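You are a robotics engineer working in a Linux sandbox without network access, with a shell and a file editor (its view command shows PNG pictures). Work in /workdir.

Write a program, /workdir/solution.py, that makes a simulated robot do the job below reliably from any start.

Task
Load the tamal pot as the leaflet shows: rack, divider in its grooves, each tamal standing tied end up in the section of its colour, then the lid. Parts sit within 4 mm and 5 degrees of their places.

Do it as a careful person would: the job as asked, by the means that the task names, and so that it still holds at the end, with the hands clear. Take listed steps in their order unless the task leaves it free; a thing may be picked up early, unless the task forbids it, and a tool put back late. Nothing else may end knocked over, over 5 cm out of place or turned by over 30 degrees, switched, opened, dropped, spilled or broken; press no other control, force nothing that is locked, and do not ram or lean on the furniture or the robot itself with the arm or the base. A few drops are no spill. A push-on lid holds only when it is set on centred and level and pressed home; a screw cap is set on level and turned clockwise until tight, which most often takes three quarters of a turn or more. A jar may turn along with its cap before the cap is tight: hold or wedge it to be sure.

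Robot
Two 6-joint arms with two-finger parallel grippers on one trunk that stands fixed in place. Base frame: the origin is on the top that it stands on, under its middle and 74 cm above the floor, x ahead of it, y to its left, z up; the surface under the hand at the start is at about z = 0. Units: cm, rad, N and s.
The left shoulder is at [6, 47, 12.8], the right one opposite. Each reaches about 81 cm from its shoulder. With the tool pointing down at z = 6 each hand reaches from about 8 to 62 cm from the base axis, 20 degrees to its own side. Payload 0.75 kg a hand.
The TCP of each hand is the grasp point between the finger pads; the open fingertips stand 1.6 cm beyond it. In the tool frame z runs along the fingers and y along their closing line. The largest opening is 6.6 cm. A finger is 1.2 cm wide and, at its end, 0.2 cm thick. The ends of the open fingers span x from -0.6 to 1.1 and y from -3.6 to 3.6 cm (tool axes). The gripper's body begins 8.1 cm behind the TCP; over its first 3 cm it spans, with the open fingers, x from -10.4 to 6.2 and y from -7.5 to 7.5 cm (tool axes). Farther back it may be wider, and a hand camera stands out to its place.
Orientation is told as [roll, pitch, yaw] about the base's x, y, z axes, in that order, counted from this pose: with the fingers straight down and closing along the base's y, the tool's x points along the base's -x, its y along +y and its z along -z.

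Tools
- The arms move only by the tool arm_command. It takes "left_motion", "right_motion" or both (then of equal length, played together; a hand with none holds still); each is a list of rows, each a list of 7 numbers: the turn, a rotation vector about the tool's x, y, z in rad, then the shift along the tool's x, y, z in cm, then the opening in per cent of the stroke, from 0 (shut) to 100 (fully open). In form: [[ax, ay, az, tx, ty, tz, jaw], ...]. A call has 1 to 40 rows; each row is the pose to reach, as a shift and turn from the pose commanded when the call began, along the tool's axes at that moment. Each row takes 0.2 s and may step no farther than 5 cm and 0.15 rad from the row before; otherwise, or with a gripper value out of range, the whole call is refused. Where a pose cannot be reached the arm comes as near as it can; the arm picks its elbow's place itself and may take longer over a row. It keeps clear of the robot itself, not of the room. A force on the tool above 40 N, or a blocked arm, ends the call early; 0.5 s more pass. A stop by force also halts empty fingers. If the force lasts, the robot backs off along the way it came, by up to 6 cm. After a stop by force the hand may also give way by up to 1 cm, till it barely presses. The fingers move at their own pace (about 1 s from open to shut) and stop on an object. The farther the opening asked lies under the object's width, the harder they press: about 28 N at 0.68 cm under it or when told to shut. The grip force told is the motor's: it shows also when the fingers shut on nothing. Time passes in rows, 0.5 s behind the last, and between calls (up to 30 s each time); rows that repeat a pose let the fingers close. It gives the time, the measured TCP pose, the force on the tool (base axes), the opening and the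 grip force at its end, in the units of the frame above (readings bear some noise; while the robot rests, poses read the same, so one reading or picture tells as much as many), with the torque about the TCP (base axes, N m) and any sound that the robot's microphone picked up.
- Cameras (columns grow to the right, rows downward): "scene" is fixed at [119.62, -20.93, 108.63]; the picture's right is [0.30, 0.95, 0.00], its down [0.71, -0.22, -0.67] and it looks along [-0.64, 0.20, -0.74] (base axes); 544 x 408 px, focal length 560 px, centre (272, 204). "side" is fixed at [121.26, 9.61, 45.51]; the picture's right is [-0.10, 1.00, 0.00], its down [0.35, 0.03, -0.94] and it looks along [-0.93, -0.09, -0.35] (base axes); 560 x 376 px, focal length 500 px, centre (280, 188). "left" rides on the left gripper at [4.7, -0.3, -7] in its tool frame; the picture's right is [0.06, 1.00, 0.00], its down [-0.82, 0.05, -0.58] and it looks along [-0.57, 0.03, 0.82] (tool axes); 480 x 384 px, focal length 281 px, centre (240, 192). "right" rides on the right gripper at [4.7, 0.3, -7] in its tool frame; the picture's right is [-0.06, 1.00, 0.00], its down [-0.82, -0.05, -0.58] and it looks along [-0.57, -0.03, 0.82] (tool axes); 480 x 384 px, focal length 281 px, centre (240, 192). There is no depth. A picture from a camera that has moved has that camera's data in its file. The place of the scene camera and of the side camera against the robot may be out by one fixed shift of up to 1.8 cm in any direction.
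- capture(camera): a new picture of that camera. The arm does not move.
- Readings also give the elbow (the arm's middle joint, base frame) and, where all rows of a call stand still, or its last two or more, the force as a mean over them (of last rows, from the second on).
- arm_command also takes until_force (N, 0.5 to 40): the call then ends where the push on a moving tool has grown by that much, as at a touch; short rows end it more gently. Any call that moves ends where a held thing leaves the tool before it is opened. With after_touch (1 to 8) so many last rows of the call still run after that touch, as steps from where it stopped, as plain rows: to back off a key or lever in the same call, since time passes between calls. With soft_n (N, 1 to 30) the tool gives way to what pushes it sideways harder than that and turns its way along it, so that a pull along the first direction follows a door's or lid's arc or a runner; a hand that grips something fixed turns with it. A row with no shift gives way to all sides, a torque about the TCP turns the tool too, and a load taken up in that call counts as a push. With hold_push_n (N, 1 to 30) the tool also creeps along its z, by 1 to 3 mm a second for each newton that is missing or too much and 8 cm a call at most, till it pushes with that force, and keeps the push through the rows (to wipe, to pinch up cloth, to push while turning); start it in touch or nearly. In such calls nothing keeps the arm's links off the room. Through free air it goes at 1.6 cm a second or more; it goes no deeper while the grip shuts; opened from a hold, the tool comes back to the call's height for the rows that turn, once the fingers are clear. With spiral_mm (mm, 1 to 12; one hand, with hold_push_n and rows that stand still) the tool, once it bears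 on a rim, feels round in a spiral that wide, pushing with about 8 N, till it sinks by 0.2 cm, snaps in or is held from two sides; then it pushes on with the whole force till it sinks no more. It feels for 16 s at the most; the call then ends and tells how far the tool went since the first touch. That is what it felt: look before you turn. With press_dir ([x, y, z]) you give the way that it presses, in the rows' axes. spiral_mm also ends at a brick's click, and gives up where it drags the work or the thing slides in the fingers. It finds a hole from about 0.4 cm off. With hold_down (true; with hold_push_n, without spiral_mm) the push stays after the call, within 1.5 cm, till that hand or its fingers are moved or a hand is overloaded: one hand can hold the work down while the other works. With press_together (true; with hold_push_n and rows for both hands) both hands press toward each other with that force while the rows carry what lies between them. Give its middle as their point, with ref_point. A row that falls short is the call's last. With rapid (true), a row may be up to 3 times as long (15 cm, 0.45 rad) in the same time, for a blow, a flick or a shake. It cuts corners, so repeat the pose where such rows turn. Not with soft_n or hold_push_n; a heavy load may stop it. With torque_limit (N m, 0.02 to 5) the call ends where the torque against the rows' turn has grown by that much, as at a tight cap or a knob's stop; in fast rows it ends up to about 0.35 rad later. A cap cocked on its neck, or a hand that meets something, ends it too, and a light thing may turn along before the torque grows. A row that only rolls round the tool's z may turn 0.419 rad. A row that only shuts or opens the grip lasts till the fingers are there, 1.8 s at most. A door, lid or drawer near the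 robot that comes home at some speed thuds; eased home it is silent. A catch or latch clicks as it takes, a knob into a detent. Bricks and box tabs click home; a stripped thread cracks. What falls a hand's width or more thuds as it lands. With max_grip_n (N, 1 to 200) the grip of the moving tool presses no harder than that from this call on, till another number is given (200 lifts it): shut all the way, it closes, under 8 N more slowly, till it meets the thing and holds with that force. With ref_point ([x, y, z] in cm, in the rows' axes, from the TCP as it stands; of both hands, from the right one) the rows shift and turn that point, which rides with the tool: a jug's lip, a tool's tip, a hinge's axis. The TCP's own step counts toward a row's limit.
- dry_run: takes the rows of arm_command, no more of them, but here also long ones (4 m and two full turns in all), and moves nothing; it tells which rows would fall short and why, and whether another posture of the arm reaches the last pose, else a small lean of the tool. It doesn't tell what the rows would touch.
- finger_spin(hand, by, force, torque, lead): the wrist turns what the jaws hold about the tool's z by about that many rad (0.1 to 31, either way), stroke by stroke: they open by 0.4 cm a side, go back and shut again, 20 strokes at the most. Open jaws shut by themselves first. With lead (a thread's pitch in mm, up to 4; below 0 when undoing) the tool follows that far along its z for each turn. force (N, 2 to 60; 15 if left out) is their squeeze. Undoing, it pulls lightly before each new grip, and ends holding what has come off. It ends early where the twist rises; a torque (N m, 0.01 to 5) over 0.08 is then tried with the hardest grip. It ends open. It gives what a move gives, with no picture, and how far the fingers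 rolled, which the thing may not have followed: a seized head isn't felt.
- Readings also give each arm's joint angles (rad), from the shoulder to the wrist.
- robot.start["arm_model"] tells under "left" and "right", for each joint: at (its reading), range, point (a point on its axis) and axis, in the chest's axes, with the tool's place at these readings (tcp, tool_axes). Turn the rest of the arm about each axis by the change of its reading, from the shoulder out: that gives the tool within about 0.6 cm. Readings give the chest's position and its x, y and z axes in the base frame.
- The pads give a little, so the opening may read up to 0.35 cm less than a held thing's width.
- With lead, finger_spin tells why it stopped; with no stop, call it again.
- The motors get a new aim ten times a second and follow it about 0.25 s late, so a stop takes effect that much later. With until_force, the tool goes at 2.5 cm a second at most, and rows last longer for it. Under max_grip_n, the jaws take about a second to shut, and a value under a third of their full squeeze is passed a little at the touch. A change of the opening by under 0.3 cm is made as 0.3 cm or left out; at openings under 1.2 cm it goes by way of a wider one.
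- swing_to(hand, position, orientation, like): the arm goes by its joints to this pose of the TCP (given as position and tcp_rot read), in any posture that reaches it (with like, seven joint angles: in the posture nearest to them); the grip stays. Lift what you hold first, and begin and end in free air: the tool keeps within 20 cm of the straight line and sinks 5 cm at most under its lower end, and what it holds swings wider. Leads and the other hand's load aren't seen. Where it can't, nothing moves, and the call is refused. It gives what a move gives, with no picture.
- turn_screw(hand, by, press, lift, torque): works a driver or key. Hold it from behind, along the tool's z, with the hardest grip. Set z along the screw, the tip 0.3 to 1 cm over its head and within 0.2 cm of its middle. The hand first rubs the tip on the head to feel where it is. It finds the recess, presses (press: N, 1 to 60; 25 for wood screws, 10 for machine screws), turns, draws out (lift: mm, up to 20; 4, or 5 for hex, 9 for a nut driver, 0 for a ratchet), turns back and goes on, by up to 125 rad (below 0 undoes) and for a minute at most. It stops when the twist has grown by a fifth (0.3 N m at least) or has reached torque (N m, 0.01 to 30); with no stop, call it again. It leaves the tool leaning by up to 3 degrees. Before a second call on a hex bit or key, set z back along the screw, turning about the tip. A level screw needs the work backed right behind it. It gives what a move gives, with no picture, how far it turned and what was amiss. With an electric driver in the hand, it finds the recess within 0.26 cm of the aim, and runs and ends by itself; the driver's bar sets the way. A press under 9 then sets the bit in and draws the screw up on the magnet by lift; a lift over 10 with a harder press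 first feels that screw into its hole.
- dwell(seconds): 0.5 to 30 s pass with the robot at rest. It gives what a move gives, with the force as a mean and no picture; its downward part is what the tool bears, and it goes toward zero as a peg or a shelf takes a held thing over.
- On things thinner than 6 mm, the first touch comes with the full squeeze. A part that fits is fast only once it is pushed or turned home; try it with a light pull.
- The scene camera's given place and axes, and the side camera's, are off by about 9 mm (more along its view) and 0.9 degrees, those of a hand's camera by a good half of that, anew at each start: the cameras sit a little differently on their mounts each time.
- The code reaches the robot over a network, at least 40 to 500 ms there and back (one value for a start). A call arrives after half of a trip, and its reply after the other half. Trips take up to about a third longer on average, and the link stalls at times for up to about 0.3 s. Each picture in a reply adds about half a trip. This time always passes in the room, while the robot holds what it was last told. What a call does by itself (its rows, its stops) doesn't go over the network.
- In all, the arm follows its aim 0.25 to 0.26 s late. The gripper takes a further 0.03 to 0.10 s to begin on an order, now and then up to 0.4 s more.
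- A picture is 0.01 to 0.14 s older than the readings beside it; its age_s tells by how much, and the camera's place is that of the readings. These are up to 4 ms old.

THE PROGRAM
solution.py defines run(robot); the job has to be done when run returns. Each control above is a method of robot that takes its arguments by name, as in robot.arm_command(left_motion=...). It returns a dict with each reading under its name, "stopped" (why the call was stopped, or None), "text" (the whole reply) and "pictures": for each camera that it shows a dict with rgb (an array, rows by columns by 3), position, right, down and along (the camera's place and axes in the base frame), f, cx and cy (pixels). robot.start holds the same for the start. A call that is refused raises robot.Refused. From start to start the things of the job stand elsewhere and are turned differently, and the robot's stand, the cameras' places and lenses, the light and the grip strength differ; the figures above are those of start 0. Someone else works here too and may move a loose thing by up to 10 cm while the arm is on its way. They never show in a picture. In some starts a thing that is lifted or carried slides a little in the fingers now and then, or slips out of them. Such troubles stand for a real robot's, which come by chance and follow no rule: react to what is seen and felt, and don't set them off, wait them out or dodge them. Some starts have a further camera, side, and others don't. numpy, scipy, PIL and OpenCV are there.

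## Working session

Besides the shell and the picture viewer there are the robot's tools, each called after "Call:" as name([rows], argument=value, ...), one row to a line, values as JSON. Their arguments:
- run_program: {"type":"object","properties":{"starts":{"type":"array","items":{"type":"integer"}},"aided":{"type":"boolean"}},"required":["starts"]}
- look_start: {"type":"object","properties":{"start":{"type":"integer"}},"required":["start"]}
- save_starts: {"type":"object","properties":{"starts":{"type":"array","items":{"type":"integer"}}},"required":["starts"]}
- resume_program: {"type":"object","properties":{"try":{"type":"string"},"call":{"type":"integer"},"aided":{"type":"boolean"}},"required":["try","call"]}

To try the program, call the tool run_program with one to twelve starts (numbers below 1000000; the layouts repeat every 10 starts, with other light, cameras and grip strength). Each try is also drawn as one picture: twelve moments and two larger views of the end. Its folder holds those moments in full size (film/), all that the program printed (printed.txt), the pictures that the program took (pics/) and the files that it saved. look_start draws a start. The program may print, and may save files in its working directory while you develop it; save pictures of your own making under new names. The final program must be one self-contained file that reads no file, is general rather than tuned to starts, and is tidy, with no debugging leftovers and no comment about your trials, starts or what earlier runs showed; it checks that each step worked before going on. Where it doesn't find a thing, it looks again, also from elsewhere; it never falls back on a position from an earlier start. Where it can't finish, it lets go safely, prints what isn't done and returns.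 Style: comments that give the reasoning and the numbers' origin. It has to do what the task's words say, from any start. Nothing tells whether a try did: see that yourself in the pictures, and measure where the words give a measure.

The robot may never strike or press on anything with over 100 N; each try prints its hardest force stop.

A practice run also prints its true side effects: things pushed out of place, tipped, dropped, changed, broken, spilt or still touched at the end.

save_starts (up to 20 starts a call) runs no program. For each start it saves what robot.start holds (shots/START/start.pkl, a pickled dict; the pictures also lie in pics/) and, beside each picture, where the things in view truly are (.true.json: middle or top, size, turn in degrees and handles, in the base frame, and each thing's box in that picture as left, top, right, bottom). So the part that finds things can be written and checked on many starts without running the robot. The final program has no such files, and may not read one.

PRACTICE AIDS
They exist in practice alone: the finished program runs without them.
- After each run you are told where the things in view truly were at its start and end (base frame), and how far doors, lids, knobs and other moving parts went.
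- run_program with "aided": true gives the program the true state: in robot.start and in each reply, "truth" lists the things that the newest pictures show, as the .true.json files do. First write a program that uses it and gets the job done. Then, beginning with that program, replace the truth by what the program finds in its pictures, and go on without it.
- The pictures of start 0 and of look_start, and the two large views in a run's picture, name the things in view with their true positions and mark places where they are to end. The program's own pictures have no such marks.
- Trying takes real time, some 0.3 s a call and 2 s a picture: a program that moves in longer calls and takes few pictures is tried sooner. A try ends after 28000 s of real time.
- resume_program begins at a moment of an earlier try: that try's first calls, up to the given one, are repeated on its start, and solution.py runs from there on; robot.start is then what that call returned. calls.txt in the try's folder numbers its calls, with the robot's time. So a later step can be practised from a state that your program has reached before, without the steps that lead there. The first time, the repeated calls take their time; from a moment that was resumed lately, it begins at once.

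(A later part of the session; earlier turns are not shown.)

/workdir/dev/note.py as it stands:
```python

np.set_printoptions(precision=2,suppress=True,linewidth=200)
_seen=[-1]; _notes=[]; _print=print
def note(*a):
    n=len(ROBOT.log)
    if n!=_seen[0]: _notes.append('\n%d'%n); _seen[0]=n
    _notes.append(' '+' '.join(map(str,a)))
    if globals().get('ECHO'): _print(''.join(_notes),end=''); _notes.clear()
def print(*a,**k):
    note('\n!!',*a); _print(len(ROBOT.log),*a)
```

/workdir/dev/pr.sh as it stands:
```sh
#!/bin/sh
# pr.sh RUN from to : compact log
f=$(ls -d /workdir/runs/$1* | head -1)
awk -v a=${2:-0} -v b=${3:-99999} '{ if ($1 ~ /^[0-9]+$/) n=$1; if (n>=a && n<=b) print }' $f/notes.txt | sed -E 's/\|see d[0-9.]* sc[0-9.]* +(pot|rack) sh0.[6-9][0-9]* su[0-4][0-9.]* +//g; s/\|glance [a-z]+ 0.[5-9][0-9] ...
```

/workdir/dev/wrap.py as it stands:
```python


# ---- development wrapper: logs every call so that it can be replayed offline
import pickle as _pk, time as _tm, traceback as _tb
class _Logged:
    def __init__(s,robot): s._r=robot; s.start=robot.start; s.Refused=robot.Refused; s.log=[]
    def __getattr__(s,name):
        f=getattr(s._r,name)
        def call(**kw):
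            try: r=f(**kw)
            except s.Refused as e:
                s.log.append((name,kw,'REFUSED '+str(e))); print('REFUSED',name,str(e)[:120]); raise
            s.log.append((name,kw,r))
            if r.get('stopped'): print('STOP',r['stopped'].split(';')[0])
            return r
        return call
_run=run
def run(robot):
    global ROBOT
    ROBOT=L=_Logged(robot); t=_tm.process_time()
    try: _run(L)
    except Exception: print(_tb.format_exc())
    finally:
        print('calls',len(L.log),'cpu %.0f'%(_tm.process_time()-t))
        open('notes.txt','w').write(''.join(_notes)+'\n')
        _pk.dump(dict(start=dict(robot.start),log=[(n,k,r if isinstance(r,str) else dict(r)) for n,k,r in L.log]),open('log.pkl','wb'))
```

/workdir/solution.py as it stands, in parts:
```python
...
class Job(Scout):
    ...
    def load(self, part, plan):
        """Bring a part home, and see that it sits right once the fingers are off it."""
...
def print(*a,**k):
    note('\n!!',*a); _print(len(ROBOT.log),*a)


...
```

```bash
cd /workdir && f(){ W=220 dev/pr.sh $1 $2 $3 | sed -E 's/\|see d[0-9.]+ sc0\.[01][0-9] [a-z ]+NO/|no/g' | grep -vE '^[0-9]+ *$'; }; echo S0; f 046_start0 26 42;  f 046_start0 488 520; echo S2; f 046_start2 36 53; echo S9; f 046_start9 194 215; echo S3; f 045_start3 56 72
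```

```text
S0
== rack risk 0.3 right yaw 59 lean 25 seat 150 [ 42.5 -17.87 1.2 ]
30 |see d0.26 sc0.36 sh0.24 su2.5 REJ
32 |see d0.28 sc0.37 sh0.24 su1.8 REJ 
TROUBLE 
!! the rack is no longer where it was.
33 |glance rack 0.34 |disc rack sc0.67 [ 45.65 -14.95] sh0.79 su0.1 |glance leaflet 0.72
== rack risk 0.2 right yaw 60 lean 25 seat 151 [ 45.78 -14.93 1.2 ]
42 |gap 0.71
488 |see d0.29 sc0.54 sh0.69 su0.5 
491 |see d0.09 sc0.48 sh0.64 su1.0 
496 |gap 3.07
498 |gap 3.07 |load sc0.46 ang1 [-0.01 -0. 0.28] sh0.68 su0.5 
!! STOP stopped in row 5 (right hand): the held thing left the tool
TROUBLE 
!! the right arm was stopped in row 5 (right hand): the held thing left the tool.
502 |glance leaflet 0.73
504 |disc lid sc0.72 [ 62.36 -16.39] sh0.90 su0.3 
== lid risk 0.9 right yaw 31 lean 45 seat 136 [ 62.27 -16.36 1.2 ]
508 |see d0.22 sc0.53 sh0.66 su1.0 
511 |see d0.09 sc0.47 sh0.71 su1.3 
512 |gap 3.07
514 |gap 3.07 |load sc0.43 ang0 [ 0.07 -0. 0.07] sh0.77 su0.7 
518 |no |gap 3.07 |load sc0.54 ang0 [ 0.56 -0. 0.43] sh0.89 su2.0 sh0.72 su1.1 |at [ 0.03 -0.09 13.98] tilt [0.05 0.18] yaw 136.2 [0.1, 0.4, -2.8]
S2
39 |gap 0.7
41 |gap 0.7 |load sc0.63 ang0 [ 0.22 -0. 0.01] sh0.93 su0.8 
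44 |no |gap 0.7 |load sc0.62 ang0 [ 0.04 -0. 0.09] sh0.77 su5.8 sh0.91 su4.6 |at [-0.27 0.09 12.76] tilt [0.23 0.06] yaw 153.4 [-0.3, -0.1, -1.9]
46 |to [0. 0. 6.5]
51 |gap 0.74 |load sc0.40 ang3 [ 0.57 -0. 0.5 ] sh0.55 su7.3 REJ sh0.28 su3.9 REJ 
TROUBLE 
!! the rack isn't seen in the fingers.
52 |load sc0.38 ang0 [-0.22 -0.01 2.1 ] sh0.35 su3.1 REJ
S9
TROUBLE 
!! there is no way to load the green tamal.
== red tamal risk 5.8 left yaw -134 lean 35 seat 120 [17.73 15.93 1.19]
199 |no
201 |no 
TROUBLE 
!! the red tamal is no longer where it was.
203 |glance leaflet 0.78
205 |see d0.34 sc0.73 sh0.72 su0.5 |see d0.28 sc0.53 sh0.64 su1.2 |see d0.12 sc0.58 sh0.70 su1.1 
207 |see d0.25 sc0.73 sh0.88 su0.5 |see d0.11 sc0.51 sh0.67 su2.9 |see d0.09 sc0.45 sh0.72 su1.8 
209 |see d0.25 sc0.71 sh0.74 su0.4 |see d0.13 sc0.55 sh0.83 su1.4 |see d0.09 sc0.60 sh0.77 su0.9 
211 |see d0.27 sc0.72 sh0.90 su0.3 |see d0.12 sc0.62 sh0.77 su1.0 |see d0.08 sc0.73 sh0.86 su0.6 |hunt red tamal sc0.62 [17.6 14.91 1.89] axis [0.04 0.49 0.87] 
== RESCUE red tamal risk 10.9 left lean 60 at 6.3 tool [-0.89 -0.23 -0.4 ] end [50.56 1.84 1.2 ] 0.0 [ 0.43 -0.75 -0.5 ]
215 |see d0.46 sc0.60 sh0.69 su1.2 
S3
56 |see d0.39 sc0.68 sh0.91 su2.2 
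== divider risk 3.5 left yaw -76 lean 35 seat 180 [51.63 0.86 1.18]
60 |no
62 |no 
TROUBLE 
!! the divider is no longer where it was.
64 |glance divider 0.22 |disc divider sc0.71 [49.49 -4.79] sh0.95 su0.4 |glance leaflet 0.76
67 |see d0.28 sc0.65 sh0.91 su0.8 
== divider risk 3.7 right yaw 44 lean 30 seat 60 [49.5 -4.83 1.19]
71 |see d0.23 sc0.52 sh0.82 su1.1 
```

```bash
cd /workdir && SC=0.95 COLS=4 OPENBLAS_NUM_THREADS=1 timeout 550 python3 dev/replay.py 046_start2 runs/046_start2/solution.py 37 41 43 44 50 51 52 2>&1 | tail -1 | cut -c1-100; python3 - <<'E'
import pickle,glob,numpy as np
def show(run,a0,a1):
    D=pickle.load(open(f'/workdir/runs/{run}/log.pkl','rb'))
    for n in range(a0,a1):
        a,k,r=D['log'][n-1]
        if a!='capture':
            s='left' if 'left_motion' in k or k.get('hand')=='left' else 'right'
            print(n,a,s,len(k.get(s+'_motion',[])),k.get('max_grip_n'),k.get('until_force'),r[s+'_position'],r[s+'_force'],r[s+'_finger_gap'],r[s+'_gripper_force'],r['stopped'],[l for l in r['text'].split('\n') if 'sound' in l or 'thud' in l])
        elif 'truth' in r: print(n,'  ',[ (t.get('name')[-6:],{x:t[x] for x in t if x not in('name','box','size','size_cm','handles')}) for t in r['truth'] if t.get('name') in ('steaming rack','domed lid')][:1])
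show('046_start2',38,66); show('046_start0',495,503)
E
```

```text
52 |load sc0.38 ang0 [-0.22 -0.01  2.1 ] rack sh0.35 su3.1 REJ
38    [('g rack', {'centre': [42.8, -18.0, 7.5], 'yaw': 135.0, 'tilt': 0, 'foot_top_z': [1.2, 13.7]})]
39 arm_command right 3 200.0 None [42.59, -17.83, 12.2] [1.1, 1.1, 0.0] 0.7 22.0 None []
40 arm_command right 6 None None [42.63, -17.8, 14.27] [-0.2, -0.6, -1.5] 0.7 21.4 None []
41    [('g rack', {'centre': [42.7, -18.1, 9.5], 'yaw': 136.0, 'tilt': 0, 'foot_top_z': [3.2, 15.8]})]
42 arm_command right 31 None None [28.66, -0.54, 25.14] [-0.3, -0.1, -1.9] 0.7 22.2 None []
43    [('g rack', {'centre': [28.4, -1.0, 20.2], 'yaw': 139.0, 'tilt': 0, 'foot_top_z': [13.9, 26.4]})]
44    [('g rack', {'centre': [28.4, -1.0, 20.2], 'yaw': 139.0, 'tilt': 0, 'foot_top_z': [13.9, 26.4]})]
45 arm_command right 4 None None [28.45, -0.41, 25.19] [1.9, 3.1, 0.4] 0.7 21.8 None []
46 arm_command right 4 None None [28.42, -0.7, 25.3] [0.1, -0.6, -1.5] 0.7 22.3 None []
47 arm_command right 14 None 18 [28.27, -0.46, 19.5] [1.1, 2.4, 1.3] 0.74 22.1 None []
48 arm_command right 4 None 18 [28.27, -0.56, 19.47] [1.7, 0.4, 2.0] 0.74 21.7 None []
49 arm_command right 4 None 18 [28.28, -0.55, 19.46] [1.3, 0.7, 3.0] 0.74 21.5 None []
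50    [('g rack', {'centre': [27.8, -1.0, 14.5], 'yaw': 136.0, 'tilt': 5, 'foot_top_z': [7.4, 21.6]})]
51    [('g rack', {'centre': [27.8, -1.0, 14.5], 'yaw': 136.0, 'tilt': 5, 'foot_top_z': [7.4, 21.6]})]
52    [('g rack', {'centre': [27.8, -1.0, 14.5], 'yaw': 136.0, 'tilt': 5, 'foot_top_z': [7.4, 21.6]})]
53 arm_command right 33 None None [42.53, -17.52, 15.04] [-0.1, -0.5, -1.3] 0.7 22.0 None []
54    [('g rack', {'centre': [42.5, -17.9, 10.2], 'yaw': 138.0, 'tilt': 1, 'foot_top_z': [3.8, 16.6]})]
55    [('g rack', {'centre': [42.5, -17.9, 10.2], 'yaw': 138.0, 'tilt': 1, 'foot_top_z': [3.8, 16.6]})]
56 arm_command right 4 None None [42.6, -17.59, 14.96] [0.2, -0.5, -2.0] 0.7 22.0 None []
57 arm_command right 4 None 12 [42.44, -17.59, 14.88] [-2.2, -1.3, -2.5] 0.7 22.6 None []
58    [('g rack', {'centre': [42.4, -18.0, 10.0], 'yaw': 136.0, 'tilt': 1, 'foot_top_z': [3.7, 16.4]})]
59    [('g rack', {'centre': [42.4, -18.0, 10.0], 'yaw': 136.0, 'tilt': 1, 'foot_top_z': [3.7, 16.4]})]
60 arm_command right 4 None None [42.5, -17.55, 14.93] [0.0, -0.1, -1.7] 0.7 21.8 None []
61 arm_command right 9 None 12 [42.55, -17.38, 12.54] [0.2, 0.4, -1.7] 0.7 22.3 None []
62    [('g rack', {'centre': [42.6, -17.7, 7.7], 'yaw': 135.0, 'tilt': 0, 'foot_top_z': [1.4, 13.9]})]
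63 arm_command right 3 200.0 None [42.55, -17.38, 12.56] [-0.2, 0.2, -0.2] 3.2 0.1 None []
64 arm_command right 10 None None [42.71, -17.31, 17.14] [0.5, -0.4, -0.1] 3.2 0.1 None []
65    [('g rack', {'centre': [42.7, -17.7, 7.5], 'yaw': 135.0, 'tilt': 0, 'foot_top_z': [1.2, 13.7]})]
495 arm_command right 4 None None [62.28, -16.41, 8.7] [-0.9, -0.2, -0.4] 4.99 0.1 None []
496 arm_command right 3 200.0 None [62.31, -16.45, 8.71] [-1.1, 0.4, 1.1] 3.07 28.0 None []
497 arm_command right 6 None None [62.25, -16.44, 10.34] [-0.5, -0.2, -2.4] 3.07 28.0 None []
498    [('g rack', {'centre': [27.9, -1.1, 7.9], 'yaw': 135.0, 'tilt': 0, 'foot_top_z': [1.6, 14.1]})]
499 arm_command right 39 None None [62.35, -16.37, 17.58] [0.1, 0.4, -1.9] 0.0 18.9 stopped in row 5 (right hand): the held thing left the tool; the commanded pose is now the measured one []
500 swing_to right 0 None None [62.06, -16.51, 17.65] [-3.6, -2.5, -1.9] 0.0 19.5 None []
501 arm_command right 3 200.0 None [62.12, -16.4, 17.67] [-4.6, -1.7, -0.5] 3.81 0.0 None []
502    [('g rack', {'centre': [27.9, -1.1, 7.9], 'yaw': 135.0, 'tilt': 0, 'foot_top_z': [1.6, 14.1]})]
```

View /workdir/tmp/m.png

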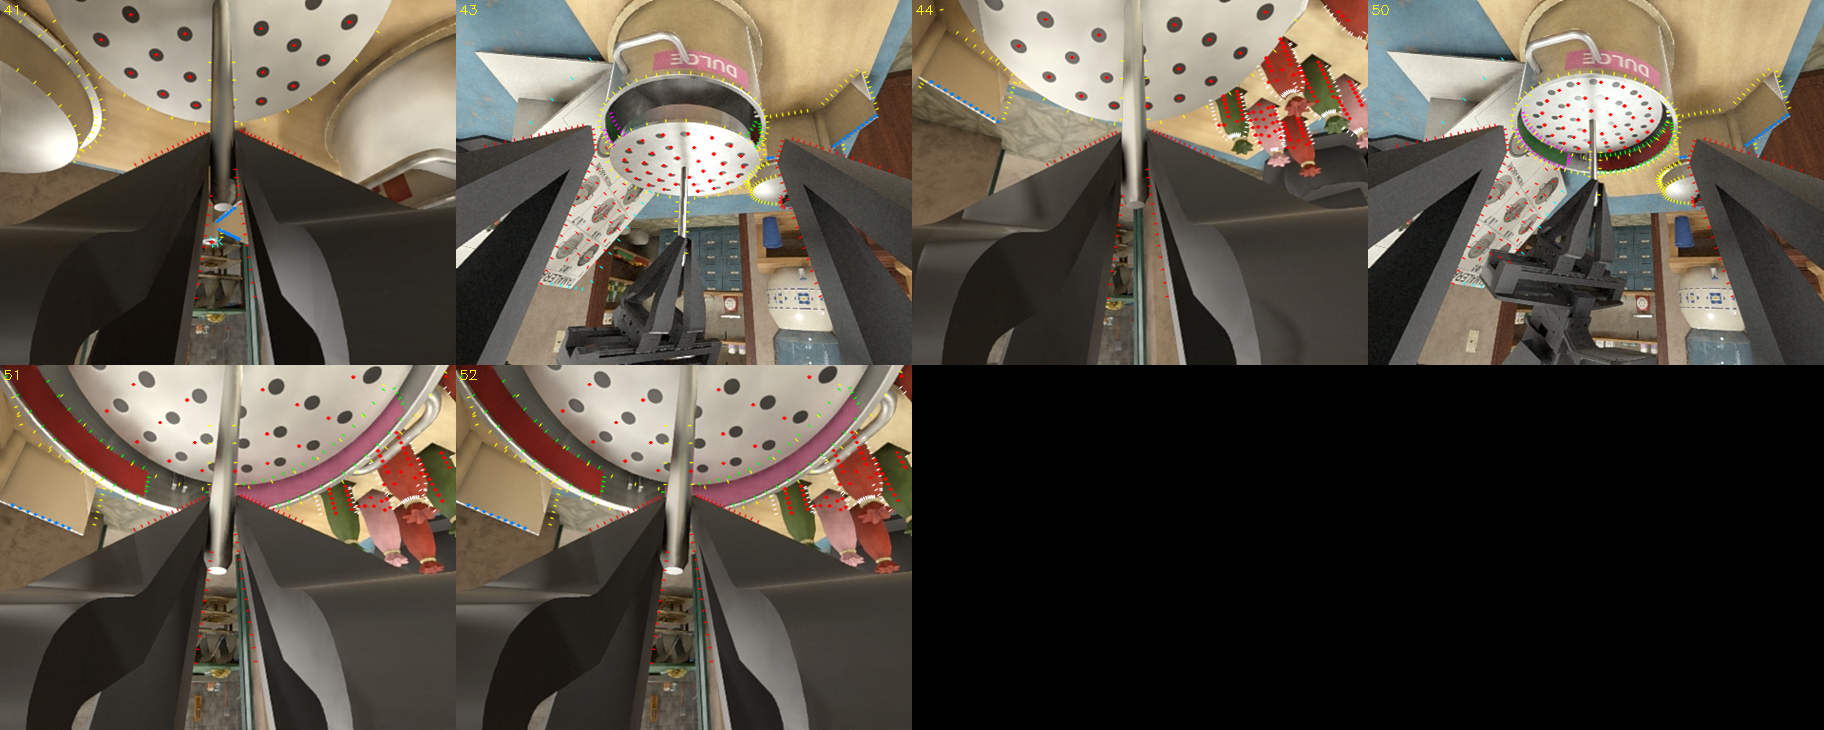

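```bash
cd /workdir; ls; wc -l src/*; md5sum solution.py tmp/final_v39.py; cat final.sh; cat mk.sh
```

```text
__pycache__
dev
final.sh
mk.sh
mont.py
pics
runs
shots
solution.py
src
start0
summ.py
tmp
    10 src/p0_doc.py
   156 src/p1_geom.py
   139 src/p2_state.py
   418 src/p3_shapes.py
   430 src/p4_sight.py
   181 src/p5_arm.py
   228 src/p6_plan.py
   315 src/p7_scout.py
   367 src/p8_job.py
  2244 total
045392947702a375687a71690f59878f  solution.py
906de1aa3ee39082382d049857cf9fb2  tmp/final_v39.py
#!/bin/sh
# the clean program: sources without the debug lines
cd /workdir; cat src/p[0-9]*.py | grep -v '#D$' > solution.py
#!/bin/sh
# mk.sh [file...]: sources + given files + logging wrapper
cd /workdir; cat src/p[1-9]*.py "$@" dev/note.py dev/wrap.py > solution.py
```

```bash
cd /workdir; cat src/p8_job.py
```

```text
# ---------------------------------------------------------------- the job

class Job(Scout):
    PATIENCE = 14       # steps in a row that bring no part home

    def __init__(self, robot):
        super().__init__(robot)
        self.batches = [[self.rack], [self.divider], *(self.tamales[k:k + 3] for k in (0, 3, 6)), [self.lid]]
        self.done, self.surveyed = set(), False
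        self.stirred = False    # whether the tamales in the pot need another look
        self.stuck, self.askew = set(), set()   # stray tamales that no arm could take, and those that are left so

    # ------------------------------------------------------------ taking and letting go

    def post_watcher(self, arm, part, hold, end, target):
        """A load hides its goal from its own hand's camera, so the other hand watches from the side."""
        poses = [(pose @ hold).shifted(rise * UP) for pose in (part.pose, end) for rise in (0, max(part.LIFT, 8))]
        angles = [q for q in map(arm.reach, poses) if q is not None] + [arm.hand.q]
        keep_off = np.vstack([arm.balls(q, part.OPENING) for q in angles] + [(*target + 7 * UP, 9)])
        return self.view(self.other(arm), target, 30, 30, (0, 20, -20)[part.tries % 3], keep_off)

    def pick(self, arm, part, hold):
        """Close on a part and lift it; gives how far it has slid in the fingers.

        It is looked at again at each step, since it may have been moved.
        """
        arm.opening, hover = part.opening(hold), part.hover(part.pose, hold)
        # A leaning hand has it at the picture's edge, so the second look is from farther back.
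        for back in (0.0, 3.5):
            self.travel(arm, hover.shifted(back * unit(hover.R[:, 0] * [1, 1, 0])))
            self.sure.discard(part)
            if self.see(arm.look(), part):
                break
        else:
            raise Failed(f"the {part.name} is no longer where it was")
        arm.settle(part.hover(part.pose, hold), part.PAD, 0.25)
        arm.move(part.pose @ hold, speed=6.0)
        self.see(arm.look(), part)
        arm.settle(part.pose @ hold, part.PAD, 0.13, 5)
        gap = arm.grip(0.0, part.FORCE)
        note('|gap', gap)  #D
        if not part.GAPS[0] < gap < part.GAPS[1]:
            raise Failed(f"the fingers didn't close on the {part.name}")
        aside = 0 * UP if part.frame.parent or part in self.tamales else self.planner.sidestep(arm, part)
        arm.load, arm.load_gap, part.origin = part, gap, part.pose.shifted(aside)
        self.put(part, part.pose, spread_of(0.15, 1.5, 1.5), arm.hand)
        pinch = part.frame.local.inverse()(part.PAD)
        way = [1.2 * UP] * bool(aside.any()) + [aside + self.planner.lift(arm, part, arm.pose) * UP]
        arm.move(*map(arm.pose.shifted, way), speed=7.0)
        # Fingers that hold a thin part read much as empty ones.
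        self.check_load(arm, [arm.look()], must_show=gap < 1)
        return norm(part.frame.local(pinch) - part.PAD)

    def check_load(self, arm, pictures, must_show):
        part = arm.load
        note('|gap', arm.hand.gap)  #D
        if not arm.holding:
            raise Failed(f"the {part.name} has slipped out")
        if not self.see_load(arm, pictures) and must_show:
            raise Failed(f"the {part.name} isn't seen in the fingers")

    def carrying(self, arm, pose):
        """The tool's pose that gives the load this pose."""
        return pose @ arm.load.frame.local.inverse()

    def let_go(self, arm, pose, parent=None):
        """Open, and draw the fingers up off the load, which comes to rest at that pose."""
        part, arm.load = arm.load, None
        self.put(part, pose, spread_of([0.2, 0.2, 0.1], 1, 2), parent)
        arm.grip(max(part.OPENING, arm.hand.gap + 1.15))
        arm.move(part.hover(pose, pose.inverse() @ arm.pose), speed=6.0)

    def arrived(self, arm, pose, goal):
        """Whether the load, at that pose, has come down to its goal. One that is held up also wedges the fingers apart."""
        return (arm.holding and arm.hand.gap < arm.load_gap + 0.4
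                and pose.t[2] < goal.t[2] + arm.load.HANG and (goal.inverse() @ pose).tilt < 3.5)

    def set_down(self, arm, pose):
        """Bring the load to rest at a pose on the board, or where it was taken from."""
        part = arm.load
        self.see_load(arm, [arm.look()])
        if norm((part.pose.t - pose.t)[:2]) > 1.5:
            tool = self.carrying(arm, pose)
            self.travel(arm, tool.shifted(self.planner.lift(arm, part, tool) * UP))
            self.see_load(arm, [arm.look()])
        # A tamal may catch on its pocket's edge; then it is raised and lowered again.
        for attempt in range(3):
            if attempt:
                arm.move(arm.pose.shifted(2.5 * UP), speed=5.0)
            for height in (2.5, -0.1):
                if part.pose.t[2] > pose.t[2] + height:
                    self.see(self.other(arm).look(), part)
                    arm.settle(self.carrying(arm, pose).shifted((part.pose.t[2] - pose.t[2]) * UP), part.frame.local.t, 0.18, 3)
                    with contextlib.suppress(Failed):
                        arm.move(self.carrying(arm, pose).shifted(height * UP), speed=4.0, learn=False, until_force=12)
                    self.see_load(arm, [arm.look()])
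            note('|down', part.pose.t - pose.t, (pose.inverse() @ part.pose).tilt)  #D
            if not arm.holding or self.arrived(arm, part.pose, pose):
                break
        self.let_go(arm, pose, self.pot.frame if self.over_pot(pose.t) else None)

    def free(self, arm):
        """Leave the hand empty, open and raised, whatever has gone wrong. A load goes back where it came from."""
        if arm.holding:
            with contextlib.suppress(Failed):
                self.set_down(arm, arm.load.origin)
        if arm.holding:
            with contextlib.suppress(Failed):
                arm.move(arm.pose.shifted((BOARD - arm.load.pose.t[2]) * UP), speed=3.0, learn=False, until_force=10)
        if arm.load:
            self.lose(arm.load)
            arm.load = None
        with contextlib.suppress(Failed):
            if arm.opening == 0:
                arm.grip(max(Tamal.OPENING, arm.hand.gap + 1.15))
            if arm.pose.t[2] < 16:
                arm.move(arm.pose.shifted(5 * UP), speed=6.0)

    # ------------------------------------------------------------ into the pot; poses are in the pot's frame

    def watch(self, arm, entering=False):
        """Look at the load and the pot from both hands."""
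        pictures = [self.other(arm).look(), arm.look()]
        self.pot.frame.loosen(spread_of([0.03, 0.03, 0], 0, 0.2))
        seen = [self.see(picture, self.pot) for picture in pictures]
        # The lid may hide too much of it for a fit. Even so it scores 0.5 in its place, and under 0.4 if moved.
        if entering and not any(seen) and self.sight.search(pictures[0], self.pot, self.pot.pose, 0.4)[0] < 0.43:
            self.sure.discard(self.pot)
            raise Failed("the pot is no longer where it was")
        if arm.load is self.divider:
            self.rack.frame.loosen(spread_of([0.08, 0.08, 0], 0.2, 0.5))
            for picture in pictures:
                self.see(picture, self.rack)
        # A tamal may be hard to see down in the pot, but it keeps the fingers apart.
        self.check_load(arm, pictures, must_show=not isinstance(arm.load, Tamal))
        pose = self.in_pot(arm.load)  #D
        note('|at', pose.t, 'tilt', np.degrees(pose.R[:2, 2]), 'yaw %.1f' % pose.yaw, arm.reply[arm.side + '_force'])  #D

    def loading(self, arm, pose):
        return self.carrying(arm, self.pot.pose @ pose)

    def staged(self, arm, seat, stage):
        """The load's pose at the end of a stage."""
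        outward = -unit(seat.R @ arm.load.frame.local.inverse().t * [1, 1, 0])
        place = self.in_pot(self.rack)(Rack.HEIGHT * UP) if stage.on_post else seat.t
        return Pose(turn(np.cross(UP, outward) * np.radians(stage.tilt)) @ seat.R,
                    place * [1, 1, 0] + stage.shift * outward + stage.height * UP)

    def sink(self, arm, start, end, circle):
        """Lower the load. Circling lets it find its way past an edge before it bears on it hard."""
        if circle:
            count, angles = int((start.t[2] - end.t[2]) / 0.05), [arm.hand.q]
            for k in range(1, count + 1):
                pose = start.toward(end, k / count).shifted(circle * min(1, k / 3, (count - k) / 3) * heading(55 * k))
                angles.append(arm.hand.angles_for(self.loading(arm, pose), angles[-1]))
                if angles[-1] is None:
                    raise Failed(f"the {arm.side} arm can't reach into the pot")
            arm.drive(angles[1:], learn=False)
            return
        # The arm gives 7 N for each cm that it is held up, so a long way down needs a guard.
        guard = dict(until_force=18) if start.t[2] - end.t[2] > 3 else {}
        for _ in range(3):
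            arm.move(self.loading(arm, end), speed=5.0, learn=False, **guard)
            if abs(self.in_pot(arm.load).t[2] - end.t[2]) < 0.25:
                return

    def land(self, arm, seat):
        """Set the load down from just above its seat. True if it has come to rest there."""
        part, last = arm.load, arm.load.STAGES[-1]
        arm.settle(self.loading(arm, self.staged(arm, seat, last)), part.frame.local.t, part.PLAY, 3)
        for _ in range(2):
            for _ in range(5):
                arm.move(self.loading(arm, seat), speed=3.0, learn=False)
                miss = self.in_pot(part).t - seat.t
                note('|land', miss)  #D
                if miss[2] < 0.4 * part.HANG and norm(miss[:2]) < part.PLAY:
                    break
            if last.watched:
                self.watch(arm)
            if not self.arrived(arm, self.in_pot(part), seat):
                return False
            if norm((self.in_pot(part).t - seat.t)[:2]) < part.PLAY + 0.06:
                break
        return True

    def insert(self, arm, seat):
        """Lower the load to its seat in stages; where it catches, draw back, level it and begin again."""
        part, entry = arm.load, arm.load.STAGES[0]
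        self.travel(arm, self.loading(arm, self.staged(arm, seat, entry)))
        for attempt in range(part.ATTEMPTS):
            self.watch(arm, entering=True)
            start = self.staged(arm, seat, entry)
            arm.settle(self.loading(arm, start), part.frame.local.t, part.AIM)
            for stage in part.STAGES[1:]:
                end = self.staged(arm, seat, stage)
                note('|to', end.t)  #D
                self.sink(arm, start, end, stage.circle * (1 + attempt / 10))
                if stage.watched:
                    self.watch(arm)
                if not self.arrived(arm, self.in_pot(part), end):
                    break
                start = end
            else:
                if self.land(arm, seat):
                    return
            note('|CAUGHT')  #D
            arm.move(arm.pose.shifted((entry.height - self.in_pot(part).t[2]) * UP), speed=4.0)
        raise Failed(f"the {part.name} doesn't go in")

    # ------------------------------------------------------------ the steps

    def load(self, part, plan):
        """Bring a part home, and see that it sits right once the fingers are off it."""
        _, arm, hold, seat = plan
        note('\n== %s risk %.1f %s yaw %.0f lean %.0f seat %.0f' % (part.name, plan.risk, arm.side, bearing((part.pose @ hold).R[:, 1]) - 90, 180 - hold.tilt, seat.yaw), part.pose.t)  #D
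        picture = self.post_watcher(arm, part, hold, self.pot.pose @ seat, self.pot.pose(12 * UP))
        part.tries += 1
        if not self.see(picture, self.pot):
            self.sure.discard(self.pot)
            raise Failed("the pot is no longer where it was")
        if self.pick(arm, part, hold) > 0.9:
            raise Failed(f"the {part.name} has slid too far to be put in")
        self.stirred = part in self.tamales
        self.insert(arm, seat)
        pose = self.in_pot(part)
        self.let_go(arm, self.pot.pose @ Pose(turn_z(pose.yaw), (*pose.t[:2], part.REST)), self.pot.frame)
        seen = [self.see(picture, part) for picture in (self.other(arm).look(), arm.look())]
        pose = self.in_pot(part)
        note('|home', pose.t, 'tilt', np.degrees(pose.R[:2, 2]), 'yaw %.1f' % pose.yaw)  #D
        if not any(seen) or not part.is_home(pose):
            raise Failed(f"the {part.name} isn't seen to sit right")
        self.done.add(part)
        self.stirred = part in self.tamales and self.done.issuperset(self.tamales)

    def rescue(self, tamal):
        """Stand a tamal that can't go straight into the pot on a free spot of the board. False if it can't be had."""
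        # The board has no hollows, so what lies between two things' places is on it.
        places = [self.pot.pose.t] + [(part.origin or part.pose).t for part in (self.rack, self.divider, self.lid) if part.frame]
        spots = [(a + b)[:2] / 2 for a, b in itertools.combinations_with_replacement(places, 2)]
        _, arm, hold, end = self.planner.rescue(tamal, spots, self.pot)
        if arm:
            note('\n== RESCUE %s risk %.1f %s lean %.0f at %.1f tool' % (tamal.name, _, arm.side, 180 - hold.tilt, hold(tamal.PAD)[2]), (tamal.pose @ hold).R[:, 2], 'end', end.t, end.tilt, (end @ hold).R[:, 2])  #D
            self.post_watcher(arm, tamal, hold, end, end.t + 5 * UP)
            self.pick(arm, tamal, hold)
            # It swings in the fingers as it comes off its support, so the true hold may call for another end.
            # If there is none, the hand goes where it was to go, and lays it down as it hangs.
            hanging = end @ hold @ tamal.frame.local
            hanging = hanging.shifted((BOARD - tamal.lowest(hanging)) * UP)
            end = self.planner.footing(arm, tamal, [(tamal.frame.local.inverse(), 0)], spots, self.pot).end
            self.set_down(arm, end or hanging)
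        return bool(arm)

    def inspect(self):
        """See that the tamales in the pot still stand in their places; any other is to be done again."""
        unseen = self.done.intersection(self.tamales) - self.askew
        for picture in self.views(self.pot.pose.t) if unseen else ():
            self.see(picture, self.pot)
            for tamal in [tamal for tamal in self.tamales if tamal in unseen]:
                tamal.frame.loosen(spread_of([0.1, 0.1, 0], 1, 0))
                if self.see(picture, tamal) and tamal.is_home(self.in_pot(tamal)):
                    unseen.remove(tamal)
            if not unseen:
                break
        self.done -= unseen
        self.sure -= unseen
        self.stirred = False

    def allot_slots(self, batch):
        """Fill a row from far to near, so that the hand never passes low over the earlier ones."""
        section = self.pot.pose @ batch[0].section
        free = [slot for slot in Tamal.SLOTS if slot not in [tamal.slot for tamal in self.done.intersection(batch)]]
        for tamal in set(batch) - self.done:
            shoulder = self.nearest_arm(tamal.pose.t).chain.shoulder
            if tamal.frame.parent:
                tamal.slot = min(free, key=lambda slot: norm(section((*slot, 0)) - tamal.pose.t))
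            else:
                tamal.slot = max(free, key=lambda slot: norm(section((*slot, 0)) - shoulder))

    def blocked(self, tamal):
        """Whether one that has fallen into the pot, and is still there, takes up the room above its slot."""
        slot = (self.pot.pose @ tamal.section)((*tamal.slot, 0))
        fallen = [other for other in set(self.tamales) - self.done if other in self.things and other.frame.parent]
        return any(norm(other.cylinders(other.pose)[:, :2] - slot[:2]).min() < 2.6 for other in fallen)

    def put_off(self, batch, strays):
        """Leave a row for later: those of another colour may be in the way, and the order among tamales does no harm."""
        self.batches.remove(batch)
        self.batches.insert(-1, batch)
        # One that can't be had a second time, but stands in its own section, is no reason to leave the pot open.
        for tamal in self.stuck.intersection(strays):
            if tamal.in_section(self.in_pot(tamal)):
                self.askew.add(tamal)
                self.done.add(tamal)
                self.stirred = True
        self.stuck.update(strays)

    def step(self):
        """Do the next thing that the leaflet's order and the present state call for."""
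        if not self.surveyed:
            self.survey()
            self.surveyed = True
        self.glance()
        batch = next(batch for batch in self.batches if not self.done.issuperset(batch))
        waiting = [part for part in batch if part not in self.done]
        for thing in (self.pot, *waiting):
            if thing not in self.sure:
                self.find(thing)
        tamales = batch[0] in self.tamales
        if tamales:
            self.allot_slots(batch)
        for part in waiting:
            if part.is_home(self.in_pot(part)):
                self.done.add(part)
                return
        strays = [part for part in waiting if tamales and (part.frame.parent or part.pose.tilt > 20)]
        if any(self.rescue(tamal) for tamal in strays):
            return
        if self.stirred:
            self.inspect()
            return
        ready = [part for part in waiting if not (part in strays or tamales and self.blocked(part))]
        plans = {part: self.planner.stance(part, part.pose, self.pot) for part in ready}
        # One that has been handled before may stand less safely, so it goes first.
        part = min(plans, key=lambda part: plans[part].risk - 20 * bool(part.origin), default=None)
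        if part and plans[part].arm:
            self.load(part, plans[part])
        elif not (tamales and any(self.rescue(tamal) for tamal in plans)):
            self.sure -= set(waiting)
            if tamales:
                self.put_off(batch, strays)
            # The elbow passes close over the leaflet, whose bulk is drawn generously.
            self.leaflet.berth = max(-0.5, self.leaflet.berth - 0.5)
            raise Failed(f"there is no way to load the {waiting[0].name}")

    def work(self):
        idle = most = 0
        while self.lid not in self.done and idle < self.PATIENCE:
            try:
                self.step()
            except Failed as trouble:
                note('\nTROUBLE')  #D
                print(f"Beginning anew: {trouble}.")
                for arm in self.arms:
                    self.free(arm)
            idle = 0 if len(self.done) > most else idle + 1
            most = max(most, len(self.done))

    def finish(self):
        """Take the hands away, and tell how far the job has got."""
        for arm in self.arms:
            self.free(arm)
            with contextlib.suppress(Failed):
                self.make_way(arm, self.pot.pose.t if self.pot.frame else self.WORK_AREA[0])
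        undone = [part.name for batch in self.batches for part in batch if part not in self.done - self.askew]
        print("Not in place: " + ", ".join(undone) + "." if undone else "The pot is loaded and closed.")


def run(robot):
    job = Job(robot)
    job.begin()
    try:
        job.work()
    except Missing as missing:
        print(f"Giving up: {missing}.")
    job.finish()
```

```bash
cd /workdir; cat src/p0_doc.py src/p1_geom.py src/p2_state.py
```

```text
"""Load the tamal pot as its leaflet shows: rack, divider, the green, red and pink tamales, lid.

The fits leave about a millimetre, while the arms' readings are off by several millimetres and
degrees. So nothing is placed by the readings alone. The outlines of the known shapes are fitted to
the pictures, which finds the things and calibrates the arms and cameras in one estimate. One hand
carries a part while the other watches it from the side; every grip, descent and release is
checked, and after any trouble the hands are freed, the part is looked for and the step begins anew.

Lengths are in cm and angles in degrees, except for joint angles and rotation vectors (rad).
"""
import collections
import contextlib
import functools
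import itertools

import cv2
import numpy as np
from scipy import ndimage
from scipy.spatial.transform import Rotation

UP = np.array([0.0, 0.0, 1.0])
FINGERS_DOWN = np.diag([-1.0, 1.0, -1.0])   # the tool's axes at roll, pitch and yaw 0
BOARD = 1.2                                 # height of the work board's top


class Failed(Exception):
    """A step did not work; it may be begun anew."""


class Missing(Exception):
    """A thing has been looked for everywhere in vain."""


# ---------------------------------------------------------------- geometry

def turn(v):
    """Rotation matrix of a rotation vector."""
    return cv2.Rodrigues(np.asarray(v, float))[0]


def turn_z(degrees):
    return turn(UP * np.radians(degrees))


def turn_vector(R):
    return Rotation.from_matrix(R).as_rotvec()


def heading(degrees):
    return turn_z(degrees)[:, 0]


def bearing(v):
    return np.degrees(np.arctan2(v[1], v[0]))


def wrap(degrees, period=360.0):
    return (degrees + period / 2) % period - period / 2


def norm(v):
    return np.linalg.norm(v, axis=-1)


def unit(v):
    return v / np.maximum(norm(v), 1e-9)[..., None]


class Pose:
    """Axes R (as columns) and origin t; a @ b chains two poses, a(points) maps points."""

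    def __init__(self, R=np.eye(3), t=(0, 0, 0)):
        self.R, self.t = np.array(R, float), np.array(t, float)

    def __matmul__(self, other):
        return Pose(self.R @ other.R, self(other.t))

    def __call__(self, points):
        return np.asarray(points, float) @ self.R.T + self.t

    def inverse(self):
        return Pose(self.R.T, -self.R.T @ self.t)

    def shifted(self, by):
        return Pose(self.R, self.t + by)

    def swung(self, by, point):
        """The pose turned by a rotation vector about a point of the room."""
        return Pose(t=point) @ Pose(turn(by)) @ self.shifted(-point)

    def toward(self, other, part):
        """The pose that part of the way to another."""
        return Pose(self.R @ turn(turn_vector(self.R.T @ other.R) * part), self.t + (other.t - self.t) * part)

    @property
    def yaw(self):
        return bearing(self.R[:, 0])

    @property
    def tilt(self):
        return np.degrees(np.arccos(np.clip(self.R[2, 2], -1, 1)))


def grid(*lines):
    """All points with one coordinate from each line."""
    return np.stack(np.meshgrid(*lines, indexing="ij"), axis=-1).reshape(-1, len(lines)).astype(float)


def passes(eye, points, balls, beyond=False):
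    """Which sight lines to the points, or on beyond them, meet one of the balls (x, y, z, radius)."""
    along = unit(points - eye) @ (balls[:, :3] - eye).T
    meets = (norm(balls[:, :3] - eye) ** 2 - along ** 2 < balls[:, 3] ** 2) & (along > 0)
    return np.any(meets & (beyond | (along < norm(points - eye)[:, None])), axis=1)


def nearest_rotation(M):
    u, _, vt = np.linalg.svd(M)
    return u @ vt


def tool_axes(yaw, lean):
    """Fingers down and leaning toward the heading yaw; the closing line stays level."""
    return turn_z(yaw) @ turn([0, -np.radians(lean), 0]) @ FINGERS_DOWN


def tool_reading(reply, side):
    R = Rotation.from_euler("xyz", reply[side + "_tcp_rot"]).as_matrix()
    return Pose(R @ FINGERS_DOWN, reply[side + "_position"])


class Chain:
    """An arm's six joints (the robot lists a seventh that never turns), from its own model."""
    JOINTS = [0, 1, 3, 4, 5, 6]

    def __init__(self, start, side):
        model = start["arm_model"][side]
        chest = Pose(nearest_rotation(np.array(start["chest axes"]).T), start["chest position"])
        self.at = np.array(model["at"])[self.JOINTS]
        self.low, self.high = np.array(model["range"])[self.JOINTS].T
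        self.points = chest(np.array(model["point"])[self.JOINTS])
        self.axes = unit(np.array(model["axis"])[self.JOINTS] @ chest.R.T)
        self.tool = chest @ Pose(nearest_rotation(np.array(model["tool_axes"]).T), model["tcp"])
        self.shoulder, self.wrist = self.points[1], self.tool.inverse()(self.points[4])
        self.length = norm(self.points[2] - self.points[1]) + norm(self.points[4] - self.points[2])

    def forward(self, q):
        """The tool's pose, and each joint's place and axis."""
        R, t = np.eye(3), np.zeros(3)
        points, axes = np.empty((6, 3)), np.empty((6, 3))
        for j in range(6):
            points[j], axes[j] = R @ self.points[j] + t, R @ self.axes[j]
            R = R @ turn(self.axes[j] * (q[j] - self.at[j]))
            t = points[j] - R @ self.points[j]
        return Pose(R, t) @ self.tool, points, axes

    def inverse(self, pose, q):
        """Joint angles near q that reach the pose, or None. A radian weighs as much as the hand's 20 cm."""
        for _ in range(30):
            now, points, axes = self.forward(q)
            miss = np.r_[pose.t - now.t, 20 * turn_vector(pose.R @ now.R.T)]
            if np.abs(miss).max() < 0.005:
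                return q
            J = np.vstack([np.cross(axes, now.t - points).T, 20 * axes.T])
            step = np.linalg.solve(J.T @ J + 0.2 * np.eye(6), J.T @ miss)
            q = np.clip(q + step * min(1, 0.5 / np.abs(step).max()), self.low, self.high)
        return None


# ---------------------------------------------------------------- what is known, and how well

class Belief:
    """One Gaussian over all unknowns: the joints' errors, the cameras' seats and the things' poses.

    Every picture refines it (an iterated Kalman filter), so looking at a thing of known shape
    both finds that thing and calibrates the arm that carries the camera.
    """

    def __init__(self):
        self.x, self.P = np.zeros(0), np.zeros((0, 0))

    def add(self, spread):
        block = slice(len(self.x), len(self.x) + len(spread))
        self.x, self.P = np.pad(self.x, (0, len(spread))), np.pad(self.P, (0, len(spread)))
        self.forget(block, spread)
        return block

    def forget(self, block, spread):
        self.x[block], self.P[block], self.P[:, block] = 0, 0, 0
        self.P[block, block] = np.diag(np.square(spread))

    def fade(self, block, keep, spread):
        """Let a block drift: it keeps that share of its value and tends toward the given spread."""
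        self.x[block] *= keep
        self.P[block] *= keep
        self.P[:, block] *= keep
        self.P[block, block] += np.diag(np.square(spread)) * (1 - keep ** 2)


def spread_of(shift, tilt, yaw):
    """Spreads of a pose from cm (one number, or x, y and z) and degrees."""
    return np.r_[np.broadcast_to(shift, 3), np.radians([tilt, tilt, yaw])]


class Frame:
    """An uncertain pose in the room, or on its parent: a hand or another frame."""

    def __init__(self, belief, pose, spread, parent=None):
        self.belief, self.block = belief, belief.add(spread)
        self.seat(pose, spread, parent)

    def seat(self, pose, spread, parent=None):
        self.guess, self.parent = pose, parent
        self.belief.forget(self.block, spread)

    def reorient(self, R, spread):
        """Take these axes, and keep what is known of the place."""
        self.guess = Pose(R, self.guess.t)
        self.belief.forget(slice(self.block.start + 3, self.block.stop), spread[3:])

    def loosen(self, spread):
        self.belief.P[self.block, self.block] += np.diag(np.square(spread))

    @property
    def local(self):
        x = self.belief.x[self.block]
        return Pose(turn(x[3:]) @ self.guess.R, self.guess.t + x[:3])

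    @property
    def pose(self):
        return self.locate()[0]

    def locate(self):
        """The pose in the room, and the twist (turn, shift at the origin) that each unknown gives it."""
        above, twists = self.parent.locate() if self.parent else (Pose(), np.zeros((6, len(self.belief.x))))
        pose = above @ self.local
        twists[:, self.block] = np.block([[np.zeros((3, 3)), above.R], [above.R, np.cross(pose.t, above.R.T).T]])
        return pose, twists


class Camera(Frame):
    """Each has a colour cast of its own, for which the board's wood is the yardstick."""
    wood = np.tile([0.55, -0.85], (10, 1))      # samples of its chroma; at first, the usual one


class Hand:
    """Where a hand truly is, given its motors' readings q.

    The tool lies up to 6 degrees from where it is read. That is modelled per joint as a fixed
    offset, a sag that grows with the weight's lever, and a rest that holds only near one posture.
    """
    OFFSET = np.radians([1.0, 1.5, 1.5, 2.0, 2.0, 2.0])
    SAG = np.radians([0.01, 0.02, 0.03, 0.08, 0.08, 0.01])      # per cm of lever
    REST = np.radians([0.12, 0.15, 0.2, 0.4, 0.4, 0.3])

    def __init__(self, belief, start, side):
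        self.belief, self.side, self.chain = belief, side, Chain(start, side)
        self.offset, self.sag, self.rest = (belief.add(s) for s in (self.OFFSET, self.SAG, self.REST))
        self.q = self.chain.at
        self.read(start)
        self.mount = tool_reading(start, side).inverse() @ camera_reading(start["pictures"][side])
        # The camera sits a third of a degree off its given place, 3.5 mm across its view and twice that along it.
        self.camera = Camera(belief, self.mount, spread_of(0.55, 0.35, 0.35), self)

    def read(self, reply):
        self.gap = reply[self.side + "_finger_gap"]
        self.follow(tool_reading(reply, self.side), np.array(reply[self.side + "_joint angles"])[Chain.JOINTS])

    def follow(self, tool, q):
        """Take the angles from the tool's reading, which has more digits than theirs."""
        exact = self.chain.inverse(tool, q)
        self.take_posture(q if exact is None else exact)

    def take_posture(self, q):
        self.belief.fade(self.rest, np.exp(-norm(q - self.q) / 2.0), self.REST)
        self.q = q

    def levers(self, q):
        """Gravity's lever about each joint; the weight is taken to lie at the last joint."""
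        _, points, axes = self.chain.forward(q)
        return np.sum(np.cross(points[5] - points, -UP) * axes, axis=1)

    def errors(self, q):
        x = self.belief.x
        return x[self.offset] + x[self.sag] * self.levers(q) + x[self.rest]

    def locate(self):
        pose, points, axes = self.chain.forward(self.q + self.errors(self.q))
        per_joint = np.vstack([axes.T, np.cross(points, axes).T])
        twists = np.zeros((6, len(self.belief.x)))
        twists[:, self.offset] = twists[:, self.rest] = per_joint
        twists[:, self.sag] = per_joint * self.levers(self.q)
        return pose, twists

    @property
    def pose(self):
        return self.locate()[0]

    def angles_for(self, pose, near):
        """The motor readings at which the tool truly has this pose, or None."""
        q = self.chain.inverse(pose, near)
        return None if q is None else q - self.errors(q - self.errors(q))


def camera_reading(data):
    return Pose(nearest_rotation(np.array([data["right"], data["down"], data["along"]]).T), data["position"])
```

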